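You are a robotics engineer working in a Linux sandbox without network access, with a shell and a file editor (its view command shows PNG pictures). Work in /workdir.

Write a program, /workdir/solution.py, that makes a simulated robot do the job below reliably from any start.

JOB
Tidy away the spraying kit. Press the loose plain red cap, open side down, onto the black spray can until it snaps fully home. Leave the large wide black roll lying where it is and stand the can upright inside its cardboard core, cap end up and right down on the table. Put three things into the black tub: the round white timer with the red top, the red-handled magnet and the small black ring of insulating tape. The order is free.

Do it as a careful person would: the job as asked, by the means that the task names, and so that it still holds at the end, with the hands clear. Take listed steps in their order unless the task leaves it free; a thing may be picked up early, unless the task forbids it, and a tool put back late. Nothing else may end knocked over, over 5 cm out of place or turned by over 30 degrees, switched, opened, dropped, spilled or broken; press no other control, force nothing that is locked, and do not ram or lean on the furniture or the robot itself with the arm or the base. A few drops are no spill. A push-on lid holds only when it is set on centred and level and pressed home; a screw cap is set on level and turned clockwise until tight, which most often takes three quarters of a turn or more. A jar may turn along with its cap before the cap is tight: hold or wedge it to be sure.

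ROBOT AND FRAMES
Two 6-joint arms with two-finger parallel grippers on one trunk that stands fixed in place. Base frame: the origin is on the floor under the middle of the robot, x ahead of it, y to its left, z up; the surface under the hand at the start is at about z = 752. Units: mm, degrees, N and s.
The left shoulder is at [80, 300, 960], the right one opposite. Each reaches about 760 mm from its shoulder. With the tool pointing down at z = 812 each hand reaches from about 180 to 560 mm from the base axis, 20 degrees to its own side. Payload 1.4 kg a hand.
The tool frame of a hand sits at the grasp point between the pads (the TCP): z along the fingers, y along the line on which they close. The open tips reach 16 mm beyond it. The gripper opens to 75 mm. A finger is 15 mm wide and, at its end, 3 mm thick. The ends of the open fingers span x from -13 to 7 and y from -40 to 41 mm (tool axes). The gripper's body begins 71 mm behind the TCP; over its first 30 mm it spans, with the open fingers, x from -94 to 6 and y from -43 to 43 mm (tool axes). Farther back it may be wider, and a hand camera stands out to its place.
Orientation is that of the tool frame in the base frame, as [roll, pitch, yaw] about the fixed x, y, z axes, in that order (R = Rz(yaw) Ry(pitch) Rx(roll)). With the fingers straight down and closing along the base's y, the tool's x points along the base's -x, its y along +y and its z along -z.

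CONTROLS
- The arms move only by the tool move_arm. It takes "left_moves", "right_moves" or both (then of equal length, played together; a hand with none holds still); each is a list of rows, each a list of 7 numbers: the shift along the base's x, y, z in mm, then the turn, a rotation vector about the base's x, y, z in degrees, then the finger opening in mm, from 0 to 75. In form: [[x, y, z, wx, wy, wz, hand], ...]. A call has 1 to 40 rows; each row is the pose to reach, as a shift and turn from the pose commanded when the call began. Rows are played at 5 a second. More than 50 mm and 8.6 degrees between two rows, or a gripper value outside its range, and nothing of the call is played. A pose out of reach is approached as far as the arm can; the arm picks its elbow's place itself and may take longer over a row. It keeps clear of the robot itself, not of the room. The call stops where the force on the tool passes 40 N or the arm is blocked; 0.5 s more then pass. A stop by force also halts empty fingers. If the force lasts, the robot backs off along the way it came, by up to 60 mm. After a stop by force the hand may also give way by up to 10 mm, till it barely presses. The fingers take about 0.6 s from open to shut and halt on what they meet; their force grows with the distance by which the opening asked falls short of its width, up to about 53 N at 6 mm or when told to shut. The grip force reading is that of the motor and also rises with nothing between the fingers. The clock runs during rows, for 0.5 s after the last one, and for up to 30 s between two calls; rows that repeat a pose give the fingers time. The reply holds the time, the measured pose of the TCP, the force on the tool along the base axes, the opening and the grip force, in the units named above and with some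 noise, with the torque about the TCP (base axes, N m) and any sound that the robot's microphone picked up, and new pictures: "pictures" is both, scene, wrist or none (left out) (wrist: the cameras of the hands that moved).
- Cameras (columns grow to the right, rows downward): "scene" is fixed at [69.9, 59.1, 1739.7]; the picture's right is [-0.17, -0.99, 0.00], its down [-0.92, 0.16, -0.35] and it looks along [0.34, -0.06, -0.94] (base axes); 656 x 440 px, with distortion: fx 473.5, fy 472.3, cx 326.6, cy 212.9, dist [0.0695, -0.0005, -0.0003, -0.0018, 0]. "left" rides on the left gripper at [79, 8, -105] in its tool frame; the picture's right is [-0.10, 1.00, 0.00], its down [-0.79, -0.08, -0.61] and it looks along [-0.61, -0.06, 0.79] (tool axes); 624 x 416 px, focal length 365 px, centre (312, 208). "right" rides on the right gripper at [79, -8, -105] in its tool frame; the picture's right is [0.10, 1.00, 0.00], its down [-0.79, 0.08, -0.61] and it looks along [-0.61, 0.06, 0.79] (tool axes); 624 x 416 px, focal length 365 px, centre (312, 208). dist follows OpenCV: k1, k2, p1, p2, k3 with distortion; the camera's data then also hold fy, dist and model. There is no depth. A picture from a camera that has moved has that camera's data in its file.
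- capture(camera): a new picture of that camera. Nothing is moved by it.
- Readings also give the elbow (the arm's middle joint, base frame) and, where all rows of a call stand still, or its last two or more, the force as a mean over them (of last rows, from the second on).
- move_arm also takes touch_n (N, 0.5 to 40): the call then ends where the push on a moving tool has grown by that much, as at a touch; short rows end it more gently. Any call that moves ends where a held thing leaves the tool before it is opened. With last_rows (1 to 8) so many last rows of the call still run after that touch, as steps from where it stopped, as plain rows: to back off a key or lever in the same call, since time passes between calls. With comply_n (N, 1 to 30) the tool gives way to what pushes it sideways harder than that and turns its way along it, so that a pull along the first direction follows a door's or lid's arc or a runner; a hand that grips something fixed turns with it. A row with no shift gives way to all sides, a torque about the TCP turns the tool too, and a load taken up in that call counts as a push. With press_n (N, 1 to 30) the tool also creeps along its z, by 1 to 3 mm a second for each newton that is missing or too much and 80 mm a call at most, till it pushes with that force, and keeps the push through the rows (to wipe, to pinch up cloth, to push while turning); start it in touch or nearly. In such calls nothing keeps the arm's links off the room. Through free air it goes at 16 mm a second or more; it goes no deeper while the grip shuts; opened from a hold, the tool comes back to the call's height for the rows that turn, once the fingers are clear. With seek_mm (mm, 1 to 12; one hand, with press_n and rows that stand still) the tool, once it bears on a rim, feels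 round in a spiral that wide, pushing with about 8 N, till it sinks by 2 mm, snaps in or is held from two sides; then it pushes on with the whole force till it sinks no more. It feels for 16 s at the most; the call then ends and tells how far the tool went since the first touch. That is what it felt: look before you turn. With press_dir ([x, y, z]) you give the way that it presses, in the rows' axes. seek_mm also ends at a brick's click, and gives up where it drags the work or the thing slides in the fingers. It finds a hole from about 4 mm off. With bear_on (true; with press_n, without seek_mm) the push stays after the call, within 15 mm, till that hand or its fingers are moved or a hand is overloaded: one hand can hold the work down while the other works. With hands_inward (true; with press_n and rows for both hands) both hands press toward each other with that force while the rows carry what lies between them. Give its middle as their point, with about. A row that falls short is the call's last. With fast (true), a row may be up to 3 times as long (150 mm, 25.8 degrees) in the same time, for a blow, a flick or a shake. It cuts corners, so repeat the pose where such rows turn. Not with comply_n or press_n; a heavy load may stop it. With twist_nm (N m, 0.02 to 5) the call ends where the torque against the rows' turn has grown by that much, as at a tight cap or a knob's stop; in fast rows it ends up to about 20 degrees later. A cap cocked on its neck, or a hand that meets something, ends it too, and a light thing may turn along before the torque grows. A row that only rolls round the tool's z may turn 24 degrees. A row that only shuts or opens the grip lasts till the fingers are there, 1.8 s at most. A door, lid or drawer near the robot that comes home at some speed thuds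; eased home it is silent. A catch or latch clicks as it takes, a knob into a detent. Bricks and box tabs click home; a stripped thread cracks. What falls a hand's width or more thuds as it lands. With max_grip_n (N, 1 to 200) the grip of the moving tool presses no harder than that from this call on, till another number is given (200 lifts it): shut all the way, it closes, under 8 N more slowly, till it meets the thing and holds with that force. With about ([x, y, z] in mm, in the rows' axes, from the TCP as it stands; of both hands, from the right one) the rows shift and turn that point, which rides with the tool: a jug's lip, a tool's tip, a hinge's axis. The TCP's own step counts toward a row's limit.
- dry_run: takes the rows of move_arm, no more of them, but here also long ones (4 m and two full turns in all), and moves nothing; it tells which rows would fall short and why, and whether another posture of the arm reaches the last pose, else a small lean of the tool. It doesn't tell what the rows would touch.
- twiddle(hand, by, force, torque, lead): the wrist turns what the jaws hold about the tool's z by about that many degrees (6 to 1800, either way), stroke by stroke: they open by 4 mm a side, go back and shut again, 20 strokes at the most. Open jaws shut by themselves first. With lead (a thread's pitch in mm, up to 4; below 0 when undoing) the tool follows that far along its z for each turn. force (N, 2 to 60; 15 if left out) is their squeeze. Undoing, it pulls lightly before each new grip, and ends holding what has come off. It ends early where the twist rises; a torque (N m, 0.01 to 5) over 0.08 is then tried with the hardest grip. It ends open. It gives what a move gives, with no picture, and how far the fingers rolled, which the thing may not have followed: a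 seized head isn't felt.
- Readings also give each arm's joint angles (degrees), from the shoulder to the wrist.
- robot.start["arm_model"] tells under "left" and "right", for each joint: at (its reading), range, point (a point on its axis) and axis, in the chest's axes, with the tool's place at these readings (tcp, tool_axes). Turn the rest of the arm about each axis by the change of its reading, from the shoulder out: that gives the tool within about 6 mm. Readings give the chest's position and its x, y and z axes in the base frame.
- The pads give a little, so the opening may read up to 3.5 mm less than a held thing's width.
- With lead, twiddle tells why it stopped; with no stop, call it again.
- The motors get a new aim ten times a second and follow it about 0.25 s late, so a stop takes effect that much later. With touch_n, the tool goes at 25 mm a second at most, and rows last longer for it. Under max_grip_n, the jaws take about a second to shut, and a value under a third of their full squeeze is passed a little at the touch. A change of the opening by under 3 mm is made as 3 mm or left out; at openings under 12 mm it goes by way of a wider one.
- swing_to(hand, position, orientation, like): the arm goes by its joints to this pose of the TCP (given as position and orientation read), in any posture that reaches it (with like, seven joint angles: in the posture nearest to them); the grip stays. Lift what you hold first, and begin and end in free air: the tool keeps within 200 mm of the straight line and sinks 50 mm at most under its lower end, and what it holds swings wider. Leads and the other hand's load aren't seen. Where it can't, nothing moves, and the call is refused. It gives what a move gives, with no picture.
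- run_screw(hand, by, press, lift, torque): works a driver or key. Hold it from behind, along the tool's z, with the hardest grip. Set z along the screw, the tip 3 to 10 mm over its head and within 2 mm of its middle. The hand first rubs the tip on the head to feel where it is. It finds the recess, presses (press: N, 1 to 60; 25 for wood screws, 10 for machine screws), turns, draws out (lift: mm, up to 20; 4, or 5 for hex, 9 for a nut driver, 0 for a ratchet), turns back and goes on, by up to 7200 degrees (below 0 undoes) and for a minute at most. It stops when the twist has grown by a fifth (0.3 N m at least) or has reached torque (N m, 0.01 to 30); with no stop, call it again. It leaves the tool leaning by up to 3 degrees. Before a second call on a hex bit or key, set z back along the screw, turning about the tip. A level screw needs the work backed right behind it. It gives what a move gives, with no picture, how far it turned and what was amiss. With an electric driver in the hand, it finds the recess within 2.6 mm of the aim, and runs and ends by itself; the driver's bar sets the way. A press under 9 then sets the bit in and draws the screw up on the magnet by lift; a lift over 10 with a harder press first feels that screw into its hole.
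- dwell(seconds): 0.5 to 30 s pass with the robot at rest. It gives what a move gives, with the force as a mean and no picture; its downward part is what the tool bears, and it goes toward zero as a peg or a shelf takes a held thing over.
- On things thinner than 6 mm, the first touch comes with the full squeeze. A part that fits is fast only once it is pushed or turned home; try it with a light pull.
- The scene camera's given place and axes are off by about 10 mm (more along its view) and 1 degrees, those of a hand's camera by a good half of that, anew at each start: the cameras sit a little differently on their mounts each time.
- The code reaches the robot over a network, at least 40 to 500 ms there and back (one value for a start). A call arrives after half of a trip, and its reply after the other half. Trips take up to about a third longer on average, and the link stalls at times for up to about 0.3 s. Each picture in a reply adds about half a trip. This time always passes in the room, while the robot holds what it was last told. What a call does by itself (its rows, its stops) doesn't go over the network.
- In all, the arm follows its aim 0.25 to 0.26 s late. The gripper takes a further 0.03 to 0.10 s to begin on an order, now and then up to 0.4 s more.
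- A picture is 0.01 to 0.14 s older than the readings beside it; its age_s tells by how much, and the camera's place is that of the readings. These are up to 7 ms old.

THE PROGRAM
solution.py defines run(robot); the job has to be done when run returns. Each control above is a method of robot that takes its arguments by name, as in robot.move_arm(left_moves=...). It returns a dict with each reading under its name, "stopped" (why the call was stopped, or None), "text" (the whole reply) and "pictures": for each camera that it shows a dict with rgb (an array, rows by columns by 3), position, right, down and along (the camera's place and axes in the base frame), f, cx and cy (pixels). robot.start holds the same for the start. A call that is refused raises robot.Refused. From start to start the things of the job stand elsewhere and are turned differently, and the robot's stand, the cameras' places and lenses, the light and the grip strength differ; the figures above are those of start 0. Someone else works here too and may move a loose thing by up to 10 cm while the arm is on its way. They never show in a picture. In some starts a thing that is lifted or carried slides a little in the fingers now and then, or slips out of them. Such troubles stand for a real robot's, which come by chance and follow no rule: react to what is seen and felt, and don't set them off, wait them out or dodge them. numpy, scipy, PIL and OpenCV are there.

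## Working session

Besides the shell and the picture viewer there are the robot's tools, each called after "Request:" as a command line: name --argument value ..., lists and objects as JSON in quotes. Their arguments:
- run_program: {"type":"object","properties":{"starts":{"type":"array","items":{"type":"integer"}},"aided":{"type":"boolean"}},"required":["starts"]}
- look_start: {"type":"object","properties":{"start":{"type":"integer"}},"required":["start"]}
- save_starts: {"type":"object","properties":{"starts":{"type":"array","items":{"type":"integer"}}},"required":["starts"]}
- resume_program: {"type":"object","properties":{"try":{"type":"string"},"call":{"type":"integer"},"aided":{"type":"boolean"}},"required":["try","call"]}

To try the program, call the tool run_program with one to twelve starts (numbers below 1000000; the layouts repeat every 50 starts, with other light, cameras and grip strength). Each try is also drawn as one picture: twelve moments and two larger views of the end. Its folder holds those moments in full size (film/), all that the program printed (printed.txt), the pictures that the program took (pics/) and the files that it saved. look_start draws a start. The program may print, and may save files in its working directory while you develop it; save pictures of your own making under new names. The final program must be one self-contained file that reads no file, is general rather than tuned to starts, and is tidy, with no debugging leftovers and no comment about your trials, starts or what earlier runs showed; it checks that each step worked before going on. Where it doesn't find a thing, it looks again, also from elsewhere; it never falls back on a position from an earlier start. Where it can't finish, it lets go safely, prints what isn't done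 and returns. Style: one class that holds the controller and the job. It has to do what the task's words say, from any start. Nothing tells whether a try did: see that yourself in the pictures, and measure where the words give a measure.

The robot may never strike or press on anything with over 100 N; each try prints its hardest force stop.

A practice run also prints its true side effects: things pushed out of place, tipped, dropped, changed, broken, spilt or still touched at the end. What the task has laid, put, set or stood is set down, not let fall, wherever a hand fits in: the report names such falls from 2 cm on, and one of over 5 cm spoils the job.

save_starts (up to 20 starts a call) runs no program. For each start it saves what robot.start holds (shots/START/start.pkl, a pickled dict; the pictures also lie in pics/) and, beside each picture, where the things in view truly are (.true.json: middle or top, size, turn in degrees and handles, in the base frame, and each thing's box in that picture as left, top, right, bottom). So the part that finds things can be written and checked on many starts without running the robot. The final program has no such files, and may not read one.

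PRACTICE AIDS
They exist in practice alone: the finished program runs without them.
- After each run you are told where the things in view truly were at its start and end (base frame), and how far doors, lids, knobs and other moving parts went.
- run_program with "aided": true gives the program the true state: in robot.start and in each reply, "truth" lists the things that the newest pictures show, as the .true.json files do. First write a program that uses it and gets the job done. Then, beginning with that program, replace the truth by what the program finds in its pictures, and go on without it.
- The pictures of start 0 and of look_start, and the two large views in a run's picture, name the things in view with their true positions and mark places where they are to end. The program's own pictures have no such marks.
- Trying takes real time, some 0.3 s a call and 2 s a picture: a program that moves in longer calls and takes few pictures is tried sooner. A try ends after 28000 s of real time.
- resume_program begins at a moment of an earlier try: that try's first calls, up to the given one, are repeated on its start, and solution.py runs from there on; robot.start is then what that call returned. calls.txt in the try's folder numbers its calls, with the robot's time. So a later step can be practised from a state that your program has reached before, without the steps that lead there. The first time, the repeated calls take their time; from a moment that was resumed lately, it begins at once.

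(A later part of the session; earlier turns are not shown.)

```bash
cd /workdir; cat src/p2.py
```

```text
# --------------------------------------------------------------------------------------- grasps

LOOSE = ("tape", "timer", "magnet")
NAMES = ("tub", "roll", "cap", "timer", "tape", "can", "magnet")
HOSTS = {"cap": "can", "tape": "tub", "timer": "tub", "magnet": "tub", "tub": "tub", "can": "roll"}
SQUEEZE = {"cap": 8, "can": 30, "timer": 20, "magnet": 25, "tape": 15, "tub": 25}
SURE = {"tub": 0.5, "roll": 0.45, "cap": 0.55, "timer": 0.55, "tape": 0.55, "can": 0.42, "magnet": 0.45}
AMPLE = 15
CLUTTER_TOP = TABLE + 55
MAP_CORNER, MAP_CELL, MAP_CELLS = np.array([-100.0, -900.0]), 5.0, (220, 360)


def grasps(name):
    """Ways to hold an upright thing: the tool's pose in its axes, the width held, the openings to take and leave it."""
    found = []
    for tilt in range(0, 70, 5):
        cos, sin = math.cos(math.radians(tilt)), math.sin(math.radians(tilt))
        ahead, low = min(3, 4 + 6 * cos - 16 * sin), 5 + 16 * cos + 6 * sin
        below_top = min(52, (54 - (32 + ahead) * sin) / cos)
        ways = {"cap": [((ahead, 0, 33), 64, 75, 75, 0.25 * abs(tilt - 15))],
                "can": [((ahead, 0, CAP_SEAT + 51 - below_top), 65, 75, 75, 0)],
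                "timer": [((ahead, 0, 38), 62, 75, 71, 0), ((ahead, 0, 48), 62, 75, 71, 1)],
                "magnet": [((ahead, 0, 52), 24, 48, 36, 0), ((ahead, 0, 62), 24, 48, 36, 2)],
                "tape": [((max(-5, tilt / 6 - 11.5), side, low), 14, 38, 24, 0) for side in (-23.5, 23.5)]
                + [((ahead - 3, 0, low), 61, 75, 70, 0)]}[name]
        found += [Record(tool=leaning(place, 0, tilt), width=width, take=take, leave=leave, cost=cost + 0.06 * abs(tilt - 20))
                  for place, width, take, leave, cost in ways]
    return sorted(found, key=lambda grasp: grasp.cost)


def pinches():
    """Ways to hold the tub by its rim, with the fingers along the wall and sloping as it does."""
    tub, found = SHAPES["tub"], []
    for place, normal in zip(ring_points(tub, 19.6, tub.height - 5), tub.normals):
        corner = np.abs(normal).min() > 0.01
        for side, tilt in itertools.product((-1, 1), range(20, 75, 5)):
            tip_depth = 16 * math.cos(math.radians(tilt)) + 6 * math.sin(math.radians(tilt))
            wall = yawed(place, math.degrees(math.atan2(normal[1], normal[0])) - 90 * side) @ pose(turn=(-8 * side, 0, 0))
            found.append(Record(tool=wall @ leaning((-4, 0, tip_depth - 10), 0, tilt), width=7, take=28, leave=28,
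                                cost=0.06 * tilt + 2 * corner))
    return found


def blend(first, last, share):
    """The pose that lies this share of the way from first to last."""
    result = first @ pose(turn=share * parts(inverse(first) @ last)[3:])
    result[:3, 3] = first[:3, 3] + share * (last[:3, 3] - first[:3, 3])
    return result


def step_count(first, last, shift, turn):
    return math.ceil(max(apart(first, last) / shift, np.linalg.norm(parts(inverse(first) @ last)[3:]) / turn, 1))


class Job:
    """The controller, what it knows of the table, and the steps of the job."""

    def __init__(self, robot):
        self.robot = robot
        self.readings = dict(robot.start)
        self.openings = {hand: 75.0 for hand in SIDE}
        self.leads = {hand: np.zeros(6) for hand in SIDE}
        self.mounts = {hand: camera_mount(hand) for hand in SIDE}
        self.finger_shots = {hand: [robot.start["pictures"][hand]] for hand in SIDE}
        self.mean, self.spread, self.values = np.zeros((3, 0))
        self.covariance = np.zeros((0, 0))
        self.errors = {hand: self.add_unknowns(ARM_MEAN, ARM_SPREAD) for hand in SIDE}
        self.errors["scene"] = self.add_unknowns(np.zeros(6), (8, 8, 15, 1, 1, 1))
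        self.sightings, self.calibrated = [], set()
        self.things, self.stowed, self.newest = {}, {}, {}
        self.load = self.active = self.working_on = self.tub_home = self.open_table = self.spare_spots = None
        self.relays, self.mishaps = Counter(), Counter()
        self.capped = self.snapped = False

    # ------------------------------------------------------------------------------ estimating

    def add_unknowns(self, mean, spread):
        """Adds numbers to those that are estimated, and tells where they are kept."""
        first = len(self.mean)
        self.mean, self.values = np.append(self.mean, mean), np.append(self.values, mean)
        self.spread = np.append(self.spread, spread)
        known, self.covariance = self.covariance, np.diag(self.spread ** 2)
        self.covariance[:first, :first] = known
        return slice(first, len(self.mean))

    def note(self, name, placed, loose=5.0, sunk=0.5, shape=None):
        """Takes a thing to be at a new place, give or take loose mm along the table and sunk mm in height."""
        up = np.abs(placed[2, :3])
        spread = np.concatenate([loose + (sunk - loose) * up, 0.4 * sunk + loose * up * (name == "tub")])
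        shape = shape or (self.things[name].shape if name in self.things else SHAPES[name])
        self.things[name] = Record(shape=shape, base=placed, at=self.add_unknowns(np.zeros(6), spread), sunk=sunk)

    def place_of(self, name):
        if self.load and self.load.name == name:
            return self.tool(self.load.hand) @ self.load.grip
        thing = self.things[name]
        return thing.base @ nudge(self.values[thing.at])

    def camera(self, view, errors=None):
        errors = self.values[self.errors[view.source]] if errors is None else errors
        if view.source == "scene":
            return view.given @ nudge(errors)
        return true_tool(view.source, view.joints, errors) @ self.mounts[view.source]

    def expect(self, view, thing):
        """A thing's pose before a camera, the unknowns that it depends on, and how it moves with them."""
        placed = inverse(self.camera(view)) @ thing.base @ nudge(self.values[thing.at])
        unknowns = np.r_[self.errors[view.source], thing.at]
        return placed, unknowns, np.hstack([-adjoint(inverse(placed)) @ view.motion, np.eye(6)])

    def estimate(self):
        """Brings all unknowns into line with all sightings; one that disagrees counts for less."""
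        for _ in range(2):
            information = np.diag(self.spread ** -2.0)
            pull = (self.mean - self.values) / self.spread ** 2
            for view, thing, fit in self.sightings:
                placed, unknowns, motion = self.expect(view, thing)
                misfit = fit.rows @ parts(inverse(fit.placed) @ placed) + fit.misfit
                rows = fit.rows @ motion
                fit.weight = 1 / (1 + misfit @ misfit / 16) if hasattr(fit, "weight") else 1
                information[np.ix_(unknowns, unknowns)] += fit.weight * rows.T @ rows
                pull[unknowns] -= fit.weight * rows.T @ misfit
            self.covariance = np.linalg.inv(information)
            self.values = self.values + self.covariance @ pull

    # --------------------------------------------------------------------------------- looking

    def fit_mount(self, hand):
        """Finds how a hand's camera sits from the open fingers, dark in all of its pictures."""
        shots = self.finger_shots[hand]
        picture = make_picture({**shots[0], "rgb": np.max([shot["rgb"] for shot in shots], axis=0)})
        edges = finger_edges(hand)

        def edges_at(placed):
            return some_edges(edges, in_view(picture, project(picture, carry(placed, edges.points))))

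        covariance = np.diag([5, 5, 5, 0.5, 0.5, 0.5]) ** 2
        fits = [fit_outline(picture, edges_at, inverse(camera_mount(hand) @ pose((0, 0, depth))), covariance)
                for depth in range(-12, 13, 4)]
        self.mounts[hand] = inverse(max(filter(None, fits), key=lambda fit: fit.score).placed)

    def mask_hand(self, picture, hand):
        to_camera = inverse(self.mounts[hand])
        for piece in hand_pieces(hand, self.readings[f"{hand}_opening"]):
            picture.free &= ~cover(picture, carry(to_camera, piece), 5)

    def mask_arms(self, picture, camera):
        cube = np.array(box((-42, 42), (-42, 42), (-42, 42)))
        for hand in SIDE:
            joints = self.joints(hand)
            frames = [inverse(camera) @ frame for frame in joint_frames(hand, joints)]
            for one, other in zip(frames[:4], frames[1:5]):
                picture.free &= ~cover(picture, np.vstack([carry(one, cube), carry(other, cube)]), 3)
            tool = inverse(camera) @ self.tool(hand)
            if self.load and self.load.hand == hand:
                picture.free &= ~cover(picture, carry(tool @ self.load.grip, self.things[self.load.name].shape.skin), 4)
            for piece in (np.vstack(hand_pieces(hand, self.openings[hand]) + [box((-140, 0), (-35, 35), (-135, -205))]),
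                          np.array(box((-20, 100), (-18, 18), (-105, -140)))):
                picture.free &= ~cover(picture, carry(tool, piece), 4)

    def take_view(self, source, shrink=1):
        """A new picture, without the robot's own parts, and the view that it was taken from."""
        shot = self.robot.capture(camera=source)["pictures"][source]
        picture = make_picture(shot, shrink)
        view = Record(source=source, given=picture.placed, joints=None if source == "scene" else self.joints(source))
        if source == "scene":
            self.mask_arms(picture, self.camera(view))
        else:
            if len(self.finger_shots[source]) < 4 and self.readings[f"{source}_opening"] > 74.6:
                self.finger_shots[source].append(shot)
                self.fit_mount(source)
            self.mask_hand(picture, source)
        errors, back = self.values[self.errors[source]], inverse(self.camera(view))
        view.motion = np.column_stack([parts(back @ self.camera(view, errors + step)) * 50
                                       for step in np.eye(len(errors)) / 50])
        return picture, view

    def edge_finder(self, picture, camera, name, shape, places=None, oval=0):
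        """A function that gives the edges of a thing that are in view, for any pose before the camera."""
        places = places or {other: self.place_of(other) for other in self.things}
        others = [(self.things[other].shape, inverse(place) @ camera) for other, place in places.items()
                  if other != name]

        def edges_at(placed):
            edges = shape_edges(shape, inverse(placed)[:3, 3])
            edges.points *= 1 + oval * (1 - edges.points[:, 2:] / shape.height) * (1, -1, 0)
            points = carry(placed, edges.points)
            shown = (points[:, 2] > 30) & in_view(picture, project(picture, points))
            for other, to_other in others:
                if shown.any():
                    shown[shown] = ~hides(other, carry(to_other, points[shown]), to_other[:3, 3])
            edges_at.share = shown.mean()
            return some_edges(edges, shown)

        return edges_at

    def track(self, picture, view, name):
        """Looks for a thing where it should be: True if it is there, False if not, None if out of view."""
        thing = self.things[name]
        expected, unknowns, motion = self.expect(view, thing)
        covariance = motion @ self.covariance[np.ix_(unknowns, unknowns)] @ motion.T
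        slack = np.diag(np.concatenate([3 - 2 * np.abs(thing.base[2, :3]), (0.5, 0.5, 2 if name == "tub" else 0.5)]))
        edges_at = self.edge_finder(picture, self.camera(view), name, thing.shape)
        edges_at(expected)
        share = edges_at.share
        vague = np.trace(covariance[:3, :3]) > 15 ** 2
        fit = share > (0.5 if vague else 0.2) and fit_outline(picture, edges_at, expected, covariance + slack ** 2)
        self.trace("track", view.source, name, share, fit, picture, edges_at, expected)
        if not fit or fit.score < 0.35 or vague and fit.strict < 0.4:
            return False if share > 0.5 else None
        misfit = fit.rows @ parts(inverse(fit.placed) @ expected) + fit.misfit
        if misfit @ np.linalg.solve(fit.rows @ covariance @ fit.rows.T + np.eye(6), misfit) > 30:
            if share < 0.4:
                return None
            self.note(name, self.place_of(name), loose=8, sunk=thing.sunk)
        self.sightings.append((view, self.things[name], fit))
        self.estimate()
        return True

    def look(self, source):
        """Takes a picture and tells, for each thing, whether it shows where it should."""
        picture, view = self.take_view(source)
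        held = self.load and self.load.name
        order = [name for name in ("roll", "cap", "timer", "tape", "tub", "magnet", "can") if name in self.things]
        seen = {held: self.check_load(picture)} if held and source == self.load.hand else {}
        for _ in range(2):
            seen.update({name: self.track(picture, view, name) for name in order if name != held and not seen.get(name)})
            if source in self.calibrated:
                break
        self.newest[source] = picture, view
        return seen

    def check_load(self, picture):
        """Measures how the held thing sits in the fingers. The cap's open end goes oval in a grip."""
        load, shape = self.load, self.things[self.load.name].shape
        mount, to_grip = self.mounts[load.hand], adjoint(inverse(load.grip))
        oval = max(0, 65 - self.readings[f"{load.hand}_opening"]) / 86 if load.name == "cap" else 0
        edges_at = self.edge_finder(picture, self.tool(load.hand) @ mount, load.name, shape, oval=oval)
        best = None
        for spread in ((2, 1, 2, 0.7, 1, 1), (6, 1, 6, 1, 8, 3)):
            fit = fit_outline(picture, edges_at, inverse(mount) @ load.grip, to_grip @ np.diag(spread) ** 2 @ to_grip.T)
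            best = fit if fit and (not best or fit.score > best.score + 0.04) else best
        self.trace("load", load.hand, load.name, edges_at.share, best, picture, edges_at, inverse(mount) @ load.grip)
        if not best or best.score < 0.35:
            return False
        load.grip = mount @ best.placed
        return True

    def search(self, picture, view, name, shape, rests):
        """The best places on the table for a thing of this shape in the scene picture, best first."""
        camera, step = self.camera(view), 9 if name == "tub" else 5
        places = np.array(box(np.arange(40, 900, step), np.arange(-850, 850, step), [TABLE]))
        places = places[np.min([np.linalg.norm(places - arm_foot(hand), axis=1) for hand in SIDE], axis=0) < 900]
        pixels = project(picture, carry(inverse(camera), places + (0, 0, shape.height / 2)))
        places = places[((pixels > 0) & (pixels < picture.free.shape[::-1])).all(1)]
        for other in set(self.things) - {name} - ({"tub", "roll"} if name not in ("tub", "roll") else set()):
            places = places[np.linalg.norm(places - self.place_of(other)[:3, 3], axis=1) > 40]
        scores, choices = sweep(picture, camera, shape, rests, places)
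        edges_at, found = self.edge_finder(picture, camera, name, shape), []
        for _ in range(4):
            best = scores.argmax()
            rough = scores[best]
            scores[np.linalg.norm(places - places[best], axis=1) < 35] = 0
            placed = shifted(rests[choices[best]], places[best])
            up = np.abs(placed[2, :3])
            fit = fit_outline(picture, edges_at, inverse(camera) @ placed, np.diag([*(5 + 3 * up), *(1 + 5 * up)]) ** 2)
            if fit:
                found.append(Record(placed=placed, fit=fit, score=(rough + fit.strict * math.sqrt(edges_at.share)) / 2))
        self.trace("search", name, [(f.placed[:2, 3], round(f.score, 2)) for f in found])
        return sorted(found, key=lambda candidate: -candidate.score)

    def accept(self, view, name, shape, candidate):
        turn = parts(inverse(candidate.placed) @ self.camera(view) @ candidate.fit.placed)[3:]
        self.note(name, candidate.placed @ pose(turn=turn * np.abs(candidate.placed[2, :3])), loose=30, shape=shape)
        self.sightings.append((view, self.things[name], candidate.fit))
        self.estimate()

    def trace(self, *args):
        pass

    # ---------------------------------------------------------------------------------- moving

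    def joints(self, hand):
        roll, pitch, yaw = self.readings[f"{hand}_orientation"]
        return solve_joints(hand, yawed(self.readings[f"{hand}_position"], yaw)
                            @ pose(turn=(0, pitch, 0)) @ pose(turn=(roll, 0, 0)))

    def tool(self, hand):
        return true_tool(hand, self.joints(hand), self.values[self.errors[hand]])

    def posture(self, hand, tool):
        return read_joints(hand, tool, self.values[self.errors[hand]])

    def send(self, hand, rows, **options):
        self.active = hand
        rows = [[float(number) for number in (*row, self.openings[hand])] for row in rows]
        reply = self.robot.move_arm(**{f"{hand}_moves": rows}, **options)
        self.readings.update(reply)
        self.snapped |= "snap" in reply["text"].partition("heard:")[2]
        return reply

    def glide(self, hand, goal, pace=30):
        """Moves the tool straight to a pose.

        A joint sticks until its aim is some way ahead, so each one is led on the side that it moves to.
        """
        start = self.tool(hand)
        count = step_count(start, goal, pace / 1.5, pace / 9) + 1
        shares = np.arange(1, count + 1) / count
        postures = [self.posture(hand, blend(start, goal, share)) for share in shares ** 2 * (3 - 2 * shares)]
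        for first in range(0, count, 40):
            joints, lead = self.joints(hand), self.leads[hand]
            origin, rows = joint_frames(hand, joints + joint_stick(joints) * lead)[-1], []
            for posture in postures[first:first + 40]:
                posture = np.clip(posture, JOINT_LOW + 1, JOINT_HIGH - 1)
                joints, lead = posture, np.clip(lead + (posture - joints) / 0.15, -1, 1)
                aim = joint_frames(hand, joints + joint_stick(joints) * lead)[-1]
                rows.append([*(aim[:3, 3] - origin[:3, 3]), *parts(aim @ inverse(origin))[3:]])
            reply = self.send(hand, rows)
            self.leads[hand] = lead * (not reply["stopped"])
            self.trace("glide", hand, goal, reply)
            self.check_grip()
            if reply["stopped"]:
                raise RuntimeError(f"the {hand} hand was {reply['stopped']}")

    def miss(self, hand, goal, rise=0.5):
        """How far the tool, or the foot of what it holds, is from a goal. Height counts by the share rise."""
        tool, point = self.tool(hand), self.load.grip[:3, 3] if self.load and self.load.name != "tub" else np.zeros(3)
        shift, turn = carry(goal, point) - carry(tool, point), parts(inverse(tool) @ goal)[3:]
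        return np.linalg.norm([*shift * (1, 1, rise), *turn * (0.7, 0.7, 0.3)])

    def settle(self, hand, goal, within):
        """Corrects what is left over from a move."""
        for _ in range(6):
            miss = self.miss(hand, goal)
            if miss < within:
                break
            self.glide(hand, blend(self.tool(hand), goal, 0.75 if miss < 5 else 1), pace=15)

    def lower(self, hand, goal, within=2.5):
        """Goes down to a pose in steps, short ones while off the line, and tells how far above it the tool ends."""
        patience = 8
        for _ in range(25):
            above, off = self.tool(hand)[2, 3] - goal[2, 3], self.miss(hand, goal, rise=0) > within
            if above < 1.5:
                break
            patience -= off
            self.glide(hand, raised(goal, max(0, above - (3 if off and patience > 0 else 16))), pace=25)
            if self.readings[f"{hand}_wrist_force"][2] > 6 or self.miss(hand, goal, rise=0) > 11:
                break
        return self.tool(hand)[2, 3] - goal[2, 3]

    def lift(self, hand, height):
        """Goes straight up, the first part in short steps."""
        start = self.tool(hand)
        for step in [step for step in (8, 22) if step < height - 5] + [height]:
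            self.glide(hand, raised(start, step), pace=25)

    def set_fingers(self, hand, opening, force=200):
        if opening != self.openings[hand] or not opening:
            self.openings[hand] = opening
            self.send(hand, np.zeros((2 if opening else 4, 6)), max_grip_n=force)

    def check_grip(self):
        load = self.load
        if load and self.readings[f"{load.hand}_opening"] < load.width - max(2, 0.25 * load.width):
            self.load = None
            del self.things[load.name]
            raise RuntimeError(f"the {load.name} has slipped from the fingers")

    # -------------------------------------------------------------------------------- planning

    def solids(self, without=()):
        """Shapes and inverse poses of the things that are to be kept clear of."""
        held = self.load and self.load.name
        solids = [(thing.shape, inverse(self.place_of(name))) for name, thing in self.things.items()
                  if name != held and name not in without]
        if "tub" in self.things and held != "tub" and "tub" not in without:
            solids += [(thing.shape, inverse(self.place_of("tub") @ thing.base)) for thing in self.stowed.values()]
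        return solids

    def clutter_gap(self, points):
        cells = np.clip(((points[:, :2] - MAP_CORNER) / MAP_CELL).round().astype(int), 0, np.array(MAP_CELLS) - 1)
        return np.hypot(self.open_table[cells[:, 0], cells[:, 1]], np.maximum(points[:, 2] - CLUTTER_TOP, 0))

    def room(self, tool, balls, solids, wary=False):
        """The least gap between balls that ride on the tool and the table, the things and the robot's trunk."""
        points, radii = carry(tool, balls[:, :3]), balls[:, 3]
        gaps = points[:, 2] - TABLE - radii
        gaps = gaps if wary else np.where(radii > 0, gaps, 3 * gaps)
        trunk = np.maximum(np.column_stack([points[:, 0] - 115, np.abs(points[:, 1]) - 420, points[:, 2] - 985]), 0)
        least = min(gaps.min(), (np.linalg.norm(trunk, axis=1) - radii).min() + 10 * wary)
        if self.open_table is not None:
            least = min(least, max((self.clutter_gap(points) - radii).min(), 0 if wary else 5))
        for shape, to_shape in solids:
            if np.linalg.norm(carry(to_shape, tool[:3, 3])[:2]) < shape.reach + 260:
                least = min(least, (distance(shape, shape.shadow, carry(to_shape, points)) - radii).min())
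        return least

    def balls(self, hand):
        """The balls of a hand as it is now, with what it holds."""
        balls = hand_balls(hand, self.readings[f"{hand}_opening"], self.mounts[hand])
        if self.load and self.load.hand == hand:
            skin = carry(self.load.grip, self.things[self.load.name].shape.skin)
            balls = np.vstack([balls, np.column_stack([skin, np.zeros(len(skin))])])
        return balls

    def route(self, hand, goal):
        """Poses that lead to a goal: straight up, across as low as there is room for, and straight down."""
        start, balls, solids = self.tool(hand), self.balls(hand), self.solids()
        lifts = (0, 15, 30, 50, 75, 100, 130, 165, 200, 240)
        middle = blend(start, goal, 0.5)
        turn = yawed((0, 0, 0), bearing(hand, middle[:3, 3]))
        bends = [shifted(middle, carry(turn, np.array(offset)))
                 for offset in box((-140, -70, 0, 70, 140), (-100, 0, 100), (0, 50, 100, 160, 220))]
        poses = [raised(end, lift) for end in (start, goal) for lift in lifts] + bends
        ups, downs = range(len(lifts)), range(len(lifts), 2 * len(lifts))
        ways = list(itertools.product(ups, downs)) + list(itertools.product(ups, range(2 * len(lifts), len(poses)), downs))
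        spots = [frame[:3, 3].tolist() for frame in poses]
        ways.sort(key=lambda way: lifts[way[0]] + lifts[way[-1] - len(lifts)] + 30 * len(way)
                  + sum(math.dist(spots[a], spots[b]) for a, b in zip(way, way[1:])))
        known = {}

        def pose_room(frame):
            return self.room(frame, balls, solids, wary=True) if joint_room(self.posture(hand, frame)) > 1 else -1

        def leg_room(a, b):
            if (a, b) not in known:
                count = step_count(poses[a], poses[b], 15, 5) if a != b else 0
                shares = sorted(np.linspace(0, 1, count + 1), key=lambda share: abs(share - 0.5))
                least = math.inf
                for share in shares:
                    least = min(least, pose_room(blend(poses[a], poses[b], share)))
                    if least < 6:
                        break
                known[a, b] = least
            return known[a, b]

        for margin in (22, 12, 6) if hand in self.calibrated else (45, 25):
            for way in ways:
                if (all(leg_room(a, a) >= margin for a in way)
                        and all(leg_room(a, b) >= margin for a, b in zip(way, way[1:]))):
                    return [poses[a] for a in way if a not in (0, len(lifts))] + [goal]
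        return None

    def travel(self, hand, goal):
        poses = self.route(hand, goal)
        if not poses:
            raise RuntimeError(f"the {hand} hand finds no free way")
        for frame in poses:
            self.glide(hand, frame, pace=36)

    def park(self, hand, swing=0):
        """Draws an arm back and up, out of the scene camera's way."""
        foot = yawed(arm_foot(hand), -SIDE[hand] * swing)
        goal = foot @ leaning((175, 0, 100), 0, 12)
        if apart(self.tool(hand), goal) > 40:
            self.travel(hand, goal)
```

```bash
cd /workdir; cat src/p3.py
```

```text
    def reach(self, hand, grasp, position, opening, lift, solids, memo):
        """The best heading for a grasp of a thing at this position, with a score; None if there is none."""
        key = (hand, grasp.tool.tobytes(), position.tobytes(), opening)
        if key not in memo:
            if (hand, opening) not in memo:
                memo[hand, opening] = hand_balls(hand, opening, self.mounts[hand])
            best = None
            for swing in sorted(range(-96, 97, 12), key=abs):
                if best and best.score >= AMPLE - 0.05 * abs(swing) - best.strain:
                    break
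                heading = bearing(hand, position) + swing
                tool = yawed(position, heading) @ grasp.tool
                ease = joint_room(self.posture(hand, tool))
                ease = ease > 5 and min(ease, joint_room(self.posture(hand, raised(tool, lift))))
                gap = ease > 5 and self.room(tool, memo[hand, opening], solids)
                if gap >= 3:
                    strain = 0.2 * max(0, 25 - ease)
                    score = min(gap, AMPLE) - 0.05 * abs(swing) - strain
                    if not best or score > best.score:
                        best = Record(heading=heading, score=score, gap=gap, strain=strain * (swing == 0))
            memo[key] = best
        return memo[key]

    def plan_move(self, name, source, spots, solids, memo):
        """The best hand, grasp and headings for carrying a thing from source, or from nowhere, to one of the spots."""
        best = None
        ways = [(self.load.grasp, self.load.hand)] if self.load else itertools.product(grasps(name), SIDE)
        for grasp, hand in ways if spots else ():
            if best and best.score >= AMPLE - grasp.cost - spots[0].cost:
                break
            take = Record(score=AMPLE) if source is None else self.reach(hand, grasp, source, grasp.take, 40, solids, memo)
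            for spot in spots if take else ():
                if best and best.score >= take.score - grasp.cost - spot.cost:
                    break
                slack = (0, 0, 8 * (spot.host == "tub"))
                leave = self.reach(hand, grasp, spot.position + slack, grasp.leave, spot.lift - slack[2], solids, memo)
                score = leave and min(take.score, leave.score) - grasp.cost - spot.cost
                if leave and (not best or score > best.score):
                    best = Record(name=name, hand=hand, grasp=grasp, source=source, take=take, spot=spot,
                                  leave=leave, score=score)
        return best

    def spot_on(self, host, offset, lift, cost=0.0):
        """A place to put a thing, tied to the thing that is to carry it."""
        offset = np.array(offset, float)
        return Record(host=host, offset=offset, lift=lift, cost=cost,
                      position=carry(self.place_of(host), offset) if host else offset)

    def goal_spots(self, name):
        """Where a thing is to end, best first."""
        if name == "cap":
            return [self.spot_on("can", (0, 0, CAP_SEAT), 50)]
        if name == "can":
            return [self.spot_on("roll", (0, 0, 0), 75)]
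        inside = {other: thing.base[:3, 3] for other, thing in self.stowed.items()}
        radius, spots = SHAPES[name].radius, []
        if name != "tape" and "tape" in inside:
            top = inside["tape"] + (0, 0, SHAPES["tape"].height)
            offsets = [(top + (x, y, 0), math.hypot(x, y) / 3 + 6 * (name == "magnet"))
                       for x, y, _ in box((-6, 0, 6), (-6, 0, 6), (0,))]
        else:
            offsets = []
        # The floor holds two of the things with ease, so the timer goes onto the flat ring.
        for x, y, z in box(range(-48, 49, 8), range(-16, 17, 8), (TUB_FLOOR,)):
            if inside or abs(x) >= (40 if name == "magnet" else 16):
                offsets.append((np.array([x, y, z]), 6 * (name == "timer")))
        for offset, cost in offsets:
            gaps = [73 - abs(offset[0]) - radius, 46 - abs(offset[1]) - radius]
            gaps += [math.dist(offset[:2], place[:2]) - radius - SHAPES[other].radius for other, place in inside.items()
                     if place[2] + SHAPES[other].height > offset[2] + 5]
            if min(gaps) > 1:
                spots.append(self.spot_on("tub", offset, 98 - offset[2], cost + max(0, 11 - min(gaps))))
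        return sorted(spots, key=lambda spot: spot.cost)

    def table_spots(self, name, solids, lane=None):
        """Free places on the cloth for putting a thing down meanwhile, the roomiest first."""
        places = self.spare_spots
        gaps = self.clutter_gap(places)
        for shape, to_shape in solids:
            gaps = np.minimum(gaps, distance(shape, shape.shadow, carry(to_shape, places)))
        gaps, spots = gaps - SHAPES[name].radius, []
        for i in np.argsort(-gaps):
            if (gaps[i] > 12 and all(math.dist(places[i], spot.position) > 45 for spot in spots)
                    and (lane is None or self.lane_gap(lane, name, pose(places[i])) > 30)):
                spots.append(self.spot_on(None, places[i], 30, 0.1 * max(0, 45 - gaps[i])))
        return spots

    def plan(self, name):
        """The next move for a thing: to its goal, or to a place on the table from where that goes better."""
        solids, memo, goals = self.solids([name]), {}, self.goal_spots(name)
        if not self.plan_move(name, None, goals, solids, memo):
            return None
        source = self.place_of(name)[:3, 3]
        best = self.plan_move(name, source, goals, solids, memo)
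        if self.relays[name] < 3 and not (best and best.score > AMPLE - 6):
            for spot in self.table_spots(name, solids):
                first = self.plan_move(name, source, [spot], solids, memo)
                second = first and self.plan_move(name, spot.position, goals, solids, memo)
                if second:
                    detour = math.dist(source, spot.position) + math.dist(spot.position, second.spot.position)
                    first.score = min(first.score + 2, second.score) - 2 - 0.003 * detour - 3 * self.relays[name]
                    best = first if not best or first.score > best.score else best
        return best

    def lane_gap(self, lane, name, placed):
        """The gap between a thing and the balls that the tub and the hand sweep in a slide."""
        shape = self.things[name].shape
        return (distance(shape, shape.shadow, carry(inverse(placed), lane[:, :3])) - lane[:, 3]).min()

    def plan_slide(self, ends, movable):
        """The best hand, pinch and end, of these ends, for sliding the tub, and the movable things in its way."""
        tub, solids, fixed = self.place_of("tub"), self.solids(movable), self.solids([*movable, "tub"])
        skin = np.column_stack([SHAPES["tub"].skin, np.zeros(len(SHAPES["tub"].skin))])
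        plans = []
        for hand in SIDE:
            balls, options = hand_balls(hand, 28, self.mounts[hand]), []
            reached = [end for end in [tub, *ends] if math.dist(end[:2, 3], arm_foot(hand)[:2]) < 830]
            if len(reached) < 2 or reached[0] is not tub:
                continue
            farthest = max(reached, key=lambda end: math.dist(end[:3, 3], arm_foot(hand)))
            for pinch in pinches():
                ease = joint_room(self.posture(hand, farthest @ pinch.tool))
                gap = ease > 10 and self.room(tub @ pinch.tool, balls, solids)
                if gap > 3:
                    options.append((min(gap, 8) - pinch.cost - 0.25 * max(0, 35 - ease), pinch))
            chosen = []
            for score, pinch in sorted(options, key=lambda option: -option[0]):
                if len(chosen) < 8 and all(apart(pinch.tool, other.tool) > 15 for other in chosen):
                    chosen.append(pinch)
                    swept = np.vstack([skin, np.column_stack([carry(pinch.tool, balls[:, :3]), balls[:, 3]])])
                    plans += [self.judge_slide(hand, pinch, end, swept, fixed, movable, score) for end in reached[1:]]
        return sorted(filter(None, plans), key=lambda plan: -plan.score)

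    def judge_slide(self, hand, pinch, end, swept, fixed, movable, score):
        """Rates one way of sliding the tub; None if it is out of reach or something is in the way for good."""
        tub = self.place_of("tub")
        frames = [blend(tub, end, share) for share in np.linspace(0, 1, step_count(tub, end, 20, 5) + 1)]
        if min(joint_room(self.posture(hand, frame @ pinch.tool)) for frame in frames) < 8:
            return None
        gaps = []
        for frame in frames:
            points = carry(frame, swept[:, :3])
            gaps.append([(self.clutter_gap(points) - swept[:, 3]).min() + 8]
                        + [(distance(shape, shape.shadow, carry(to_shape, points)) - swept[:, 3]).min()
                           for shape, to_shape in fixed])
        gaps = np.array(gaps)
        squeeze = (np.minimum(np.minimum(gaps[0], gaps[-1] if self.stowed else AMPLE), AMPLE) - gaps.min(0)).max()
        if squeeze > 7:
            return None
        lane = np.vstack([np.column_stack([carry(frame, swept[:, :3]), swept[:, 3]]) for frame in frames])
        blockers = [name for name in movable if self.lane_gap(lane, name, self.place_of(name)) < AMPLE]
        return Record(name="tub", hand=hand, grasp=pinch, end=end, lane=lane, blockers=blockers,
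                      score=score - 0.5 * squeeze - 2 * len(blockers) - apart(tub, end) / 25)

    def plan_fetch(self):
        """A slide that brings the tub near enough for a hand to reach its floor."""
        tub, ends = self.place_of("tub"), []
        for hand, swing, span in itertools.product(SIDE, range(-12, 13, 2), (600, 570)):
            heading = yawed((*arm_foot(hand)[:2], TABLE), bearing(hand, tub[:3, 3]) + swing)
            ends.append(shifted(tub, carry(heading, np.array([span, 0, 0])) - tub[:3, 3]))
        shortest = min(apart(tub, end) for end in ends)
        ends = [end for end in ends if apart(tub, end) < shortest + 60]
        movable = [name for name in (*LOOSE, "cap", "can") if name in self.things and not self.is_done(name)]
        return next(iter(self.plan_slide(ends, movable)), None)

    def plan_return(self):
        """A slide that takes the tub back to where it stood, or nearly."""
        tub, home = self.place_of("tub"), self.tub_home
        movable = [name for name in (*LOOSE, "cap", "can") if name in self.things and not self.is_done(name)]
        for short in (12, 24, 36):
            plans = self.plan_slide([shifted(home, (tub - home)[:3, 3] * short / apart(tub, home))], movable)
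            if plans and (plans[0].score > -10 or short == 36):
                return plans[0]
        return None

    def plan_clearing(self, slide):
        """A move that takes a thing out of the way of a slide."""
        for name in slide.blockers:
            solids, source = self.solids([name]), self.place_of(name)[:3, 3]
            spots = self.table_spots(name, solids, slide.lane)
            if name == "can" and self.snapped and self.lane_gap(slide.lane, name, self.place_of("roll")) > AMPLE:
                spots = self.goal_spots(name) + [Record(**{**vars(spot), "cost": spot.cost + 6}) for spot in spots]
            plan = self.plan_move(name, source, spots, solids, {})
            if plan:
                return plan
        return None

    def viewpoint(self, hand, name, near):
        """A pose close to near from which the hand's camera sees most of a thing."""
        picture = self.newest[hand][0]
        picture = Record(**{**vars(picture), "free": np.ones_like(picture.free)})
        self.mask_hand(picture, hand)
        balls, solids, best = self.balls(hand), self.solids(), (0, None)
        places = {other: self.place_of(other) for other in self.things}
        turn = yawed((0, 0, 0), yaw_of(near))
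        offsets = box((0, -40, -80, -130, -190), (0, -60, 60) if self.load else (0,), (0, 30, 60, 110))
        for offset in sorted(offsets, key=np.linalg.norm):
            tool, cost = shifted(near, carry(turn, np.array(offset))), np.linalg.norm(offset) / 700
            if best[0] < 1 - cost and joint_room(self.posture(hand, tool)) > 4 and self.room(tool, balls, solids, True) > 22:
                if self.load:
                    places[self.load.name] = tool @ self.load.grip
                camera = tool @ self.mounts[hand]
                edges_at = self.edge_finder(picture, camera, name, self.things[name].shape, places)
                edges_at(inverse(camera) @ places[name])
                best = max(best, (edges_at.share - cost, tool), key=lambda entry: entry[0])
        return best[1]

    # ------------------------------------------------------------------------------- surveying

    def missing(self):
        return [name for name in NAMES if name not in {**self.things, **self.stowed} and not (name == "cap" and self.capped)]

    def find_missing(self, picture, view, least):
        """Searches a picture for the things whose place isn't known."""
        for name in self.missing():
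            shape = SHAPES["capped can" if name == "can" and self.capped else name]
            rests = [yawed((0, 0, 0), yaw) for yaw in range(0, 180, 12)] if name == "tub" else [pose()]
            found = self.search(picture, view, name, shape, rests)
            if name == "cap" and "timer" not in self.things:
                found = self.sort_red_discs(picture, view, found)
            if found and found[0].score > least * SURE[name]:
                self.accept(view, name, shape, found[0])

    def sort_red_discs(self, picture, view, found):
        """Of the cap and the timer's top, the cap is the wider one and is red down to the table."""
        discs = [disc for disc in self.search(picture, view, "timer", SHAPES["timer"], [pose()]) if disc.score > 0.5]
        pairs = [(cap, disc) for cap in found for disc in discs if apart(cap.placed, disc.placed) < 30]
        if len(discs) < 2:
            return []
        pairs.sort(key=lambda pair: pair[1].score - pair[0].score - 2 * pair[1].fit.swell)
        return [cap for cap, _ in pairs]

    def map_clutter(self, picture, view):
        """Marks what else is on the table, and the bare cloth between the things of the job."""
        to_camera = inverse(self.camera(view))
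        known = ~picture.free
        for name, thing in self.things.items():
            known |= cover(picture, carry(to_camera @ self.place_of(name), thing.shape.skin), picture.focal[0] / 70)
        grey = cv2.GaussianBlur(picture.rgb.mean(2), (0, 0), 1)
        slope = np.hypot(cv2.Sobel(grey, -1, 1, 0), cv2.Sobel(grey, -1, 0, 1)) / 8
        rough = ((slope > 0.045 * (grey + 0.3)) | (grey < 0.3)) & ~known
        cells = np.array(box(*map(range, MAP_CELLS), (0,))) * MAP_CELL + (*MAP_CORNER, TABLE)
        pixels = project(picture, carry(to_camera, cells)).reshape(*MAP_CELLS, 2)
        clutter = look_up(rough.astype(np.float32), pixels) > 0.4
        self.open_table = cv2.distanceTransform((~clutter).astype(np.uint8), cv2.DIST_L2, 5) * MAP_CELL
        hull = cv2.convexHull(np.array([self.place_of(name)[:2, 3] for name in self.things], np.float32))
        cells = cells.reshape(*MAP_CELLS, 3)[::3, ::3][in_view(picture, pixels)[::3, ::3]]
        self.spare_spots = cells[[cv2.pointPolygonTest(hull, tuple(cell[:2]), True) > -25 for cell in cells]]
        self.trace("map", clutter)

    def survey(self):
        """Draws the arms back and brings the places of all things up to date."""
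        for swings, least in (((0, 0), 1), ((40, 0), 1), ((0, 40), 1), ((0, -45), 1), ((0, 0), 0.75)):
            for hand, swing in zip(SIDE, swings):
                self.park(hand, swing)
            for name, seen in self.look("scene").items():
                if seen is False:
                    del self.things[name]
            self.find_missing(*self.newest["scene"], least)
            if not self.missing():
                break
        if self.open_table is None and len(self.things) > 2:
            self.map_clutter(*self.newest["scene"])
        for hand in SIDE:
            self.park(hand)

    def calibrate(self, hand, targets):
        """Looks at the things from a few high poses, which tells how the arm's readings are off."""
        if hand in self.calibrated:
            return
        centre = np.mean(targets, axis=0)
        for target, swing, tilt, span in ((centre, 0, 0, 330), (targets[0], 25, 15, 340), (targets[-1], -25, 5, 300)):
            aims = [leaning(target, bearing(hand, target) + swing, lean) for lean in range(tilt, 40, 5)]
            tools = [shifted(aim, carry(yawed((0, 0, 0), yaw_of(aim)), np.array([-back, 0, TABLE + 270 - target[2]])))
                     for back in range(span - 230, 450, 40) for aim in aims]
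            tool = next((tool for tool in tools if joint_room(self.posture(hand, tool)) > 8 and tool[0, 3] > 180), None)
            if tool is not None:
                self.travel(hand, tool)
                self.look(hand)
        if sum(view.source == hand for view, _, _ in self.sightings) < 3:
            raise RuntimeError(f"the {hand} camera shows too little")
        self.calibrated.add(hand)

    # -------------------------------------------------------------------------------- handling

    def confirm(self, hand, name, needed=False):
        """Looks at a thing from where the hand is, and makes sure that it is still there."""
        self.note(name, self.place_of(name), loose=3, sunk=self.things[name].sunk)
        seen = self.look(hand)
        if seen[name] is False or needed and not seen[name]:
            raise RuntimeError(f"the {name} is no longer where it was")

    def inspect(self, hand, name, near):
        """Looks at a thing from a place where it shows well, and tells whether there is such a place."""
        tool = self.viewpoint(hand, name, near)
        if tool is not None:
            self.travel(hand, tool)
            self.confirm(hand, name, needed=True)
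        return tool is not None

    def grip(self, hand, name, grasp, held):
        """Closes the fingers on a thing. held() gives the thing's pose, turned as the grasp needs it."""
        lift = self.things[name].shape.height - grasp.tool[2, 3] + 42
        self.travel(hand, raised(held() @ grasp.tool, lift))
        self.confirm(hand, name, needed=True)
        self.set_fingers(hand, grasp.take)
        self.settle(hand, raised(held() @ grasp.tool, lift), 4)
        if self.lower(hand, raised(held() @ grasp.tool, 2)) > 7:
            raise RuntimeError(f"the {hand} hand met something on its way down to the {name}")
        self.confirm(hand, name)
        self.settle(hand, held() @ grasp.tool, 2.2)
        self.set_fingers(hand, 0, SQUEEZE[name])
        width = self.readings[f"{hand}_opening"]
        if not -6 < width - grasp.width < 7:
            raise RuntimeError(f"the fingers closed to {width:.0f} mm on the {name}")
        grip = inverse(self.tool(hand)) @ held()
        grip[1, 3] = inverse(grasp.tool)[1, 3]
        self.load = Record(hand=hand, name=name, grasp=grasp, grip=grip, width=width)

    def let_go(self, placed, lift, loose=3):
        """Opens the fingers, takes the thing to stand there, and lifts them clear."""
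        load, self.load = self.load, None
        self.note(load.name, placed, loose, sunk=0.5 if placed[2, 3] < TABLE + 1 else 3)
        self.set_fingers(load.hand, load.grasp.leave)
        clear = placed[2, 3] + self.things[load.name].shape.height + 35 - self.tool(load.hand)[2, 3]
        self.lift(load.hand, max(clear, lift))
        self.set_fingers(load.hand, 75)

    def carry_out(self, plan):
        """Takes a thing, unless it is held already, and sets it down at its spot."""
        self.trace("plan", plan)
        hand, name, spot = plan.hand, plan.name, plan.spot
        self.relays[name] += spot.host is None
        if not self.load:
            self.grip(hand, name, plan.grasp, lambda: yawed(self.place_of(name)[:3, 3], plan.take.heading))
            self.glide(hand, raised(self.tool(hand), 25), pace=15)

        def meant():
            return yawed(carry(self.place_of(spot.host), spot.offset) if spot.host else spot.position, plan.leave.heading)

        def goal(height=0):
            return raised(meant(), height) @ inverse(self.load.grip)

        seen = spot.host and self.inspect(hand, spot.host, goal(spot.lift))
        self.travel(hand, goal(spot.lift))
        if spot.host:
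            self.confirm(hand, spot.host, needed=not seen)
        else:
            self.look(hand)
        self.settle(hand, goal(spot.lift), 4)
        balls, solids = hand_balls(hand, plan.grasp.leave, self.mounts[hand]), self.solids()
        short = next((short for short in (-1, 2, 5, 8) if self.room(goal(short), balls, solids) > 2), 10)
        short = 3 if spot.host == "can" else short
        if self.lower(hand, goal(short), within=2 if spot.host in ("can", "roll") else 3) + short > 14:
            raise RuntimeError(f"the {name} met something on its way down")
        if spot.host == "can":
            self.set_fingers(hand, 0, 20)
            self.press(hand, (12, 18, 24))
        self.let_go(shifted(meant(), (self.place_of(name) - meant())[:3, 3] * (1, 1, 0)), spot.lift)
        self.look(hand)
        if spot.host == "tub":
            self.stow(name)
        if spot.host == "can":
            self.capped = True
            del self.things["cap"]
            self.note("can", self.place_of("can"), loose=3, shape=SHAPES["capped can"])

    def stow(self, name):
        """From now on a thing goes with the tub."""
        base = inverse(self.place_of("tub")) @ self.place_of(name)
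        self.stowed[name] = Record(shape=self.things.pop(name).shape, base=base)

    def press(self, hand, forces):
        """Presses down harder and harder until the cap is heard to snap."""
        for force in forces:
            if not self.snapped:
                reply = self.send(hand, np.zeros((8, 6)), press_n=force, press_dir=[0, 0, -1])
                self.trace("glide", hand, self.tool(hand), reply)

    def push_cap(self):
        """Presses the cap home from above with the shut fingers."""
        self.mishaps["cap"] += 1
        grasp = Record(tool=leaning((-1, 0, CAP_SEAT + 51 + 17), 0, 12))
        solids, position = self.solids(["can"]), self.place_of("can")[:3, 3]
        ways = [(self.reach(hand, grasp, position, 24, 30, solids, {}), hand) for hand in SIDE]
        ways = [(way.score + 5 * (hand in self.calibrated), way.heading, hand) for way, hand in ways if way]
        if not ways:
            raise RuntimeError("no hand can press on the cap")
        _, heading, hand = max(ways)
        self.calibrate(hand, [position])
        self.travel(hand, raised(yawed(position, heading) @ grasp.tool, 35))
        self.confirm(hand, "can", needed=True)
        self.set_fingers(hand, 24)
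        self.lower(hand, raised(yawed(self.place_of("can")[:3, 3], heading) @ grasp.tool, 4))
        self.press(hand, (15, 23, 30))
        self.lift(hand, 40)
        self.set_fingers(hand, 75)

    def slide(self, plan):
        """Slides the tub by its rim."""
        self.trace("slide", plan)
        hand, pinch = plan.hand, plan.grasp
        if self.tub_home is None:
            self.tub_home = self.place_of("tub")
        self.grip(hand, "tub", pinch, lambda: self.place_of("tub"))
        start, end = self.tool(hand), raised(plan.end @ inverse(self.load.grip), 2)
        for share in np.linspace(0, 1, step_count(start, end, 20, 5) + 1)[1:]:
            self.glide(hand, blend(start, end, share), pace=12)
        self.settle(hand, end, 4)
        self.put_tub_down()
        self.confirm(hand, "tub")

    def put_tub_down(self):
        placed = self.place_of("tub")
        self.let_go(yawed((*placed[:2, 3], TABLE), yaw_of(placed)), 40, loose=6)

    # ------------------------------------------------------------------------------------- job

    def is_done(self, name):
        if name == "cap":
            return self.capped and self.snapped
        if name == "can":
            return self.capped and {"can", "roll"} <= set(self.things) and apart(*map(self.place_of, ("can", "roll"))) < 12
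        if name == "tub":
            return self.tub_home is None or name in self.things and apart(self.place_of(name), self.tub_home) < 42
        return name in self.stowed

    def plan_for(self, name):
        """The next move toward getting a thing where it is to end; None if there is none."""
        if name == "tub":
            slide = self.plan_return()
        else:
            plan = self.plan(name)
            if name not in LOOSE or plan and (plan.spot.host is None or plan.leave.gap > 6.5):
                return plan
            slide = self.plan_fetch() if min(apart(self.place_of("tub"), pose((*arm_foot(hand)[:2], TABLE))) for hand in SIDE) > 615 else None
            if not slide:
                return plan
        return slide and (self.plan_clearing(slide) if slide.blockers else slide)

    def next_step(self):
        """Does one move of the job. False if there is none that can be done."""
        if self.load:
            name, solids = self.load.name, self.solids()
            ready = self.mishaps[name] % 4 != 3 and HOSTS[name] in self.things and (name != "can" or self.snapped)
            plan = ready and self.plan_move(name, None, self.goal_spots(name), solids, {})
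            plan = plan or self.plan_move(name, None, self.table_spots(name, solids), solids, {})
            if plan:
                self.carry_out(plan)
            return bool(plan)
        if self.capped and not self.snapped and self.mishaps["cap"] < 6 and "can" in self.things:
            self.push_cap()
            return True
        for name, host in HOSTS.items():
            if self.is_done(name) or not {name, host} <= set(self.things) or name == "can" and not self.snapped:
                continue
            plan = self.mishaps[name] < 8 and self.plan_for(name)
            if not plan:
                continue
            self.working_on = plan.name
            if plan.hand not in self.calibrated:
                self.calibrate(plan.hand, [self.place_of(plan.name)[:3, 3], self.place_of(host)[:3, 3]])
                hand, plan = plan.hand, self.plan_for(name)
                if not plan or plan.hand != hand:
                    return True
            if plan.name == "tub":
                self.slide(plan)
            else:
                self.carry_out(plan)
            return True
        return False

    def back_off(self):
        """After a mishap, lets go of what isn't properly held and lifts the hand clear."""
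        hand = self.active
        if self.load and self.load.name == "tub":
            self.put_tub_down()
        elif not self.load and self.openings[hand] == 0:
            self.set_fingers(hand, min(75, self.readings[f"{hand}_opening"] + 14))
        for height in (90, 60, 30):
            if joint_room(self.posture(hand, raised(self.tool(hand), height))) > 1:
                self.lift(hand, height)
                break
        if not self.load:
            self.set_fingers(hand, 75)

    def run(self):
        troubled = False
        for _ in range(40):
            try:
                if troubled:
                    self.back_off()
                troubled = False
                self.survey()
                if not self.next_step():
                    break
            except (RuntimeError, self.robot.Refused) as trouble:
                print(f"{trouble}; looking again")
                self.trace("TROUBLE", trouble)
                self.mishaps[self.working_on] += 1
                troubled = True
        print("not done:", [name for name in HOSTS if not self.is_done(name)])


def run(robot):
    Job(robot).run()
```

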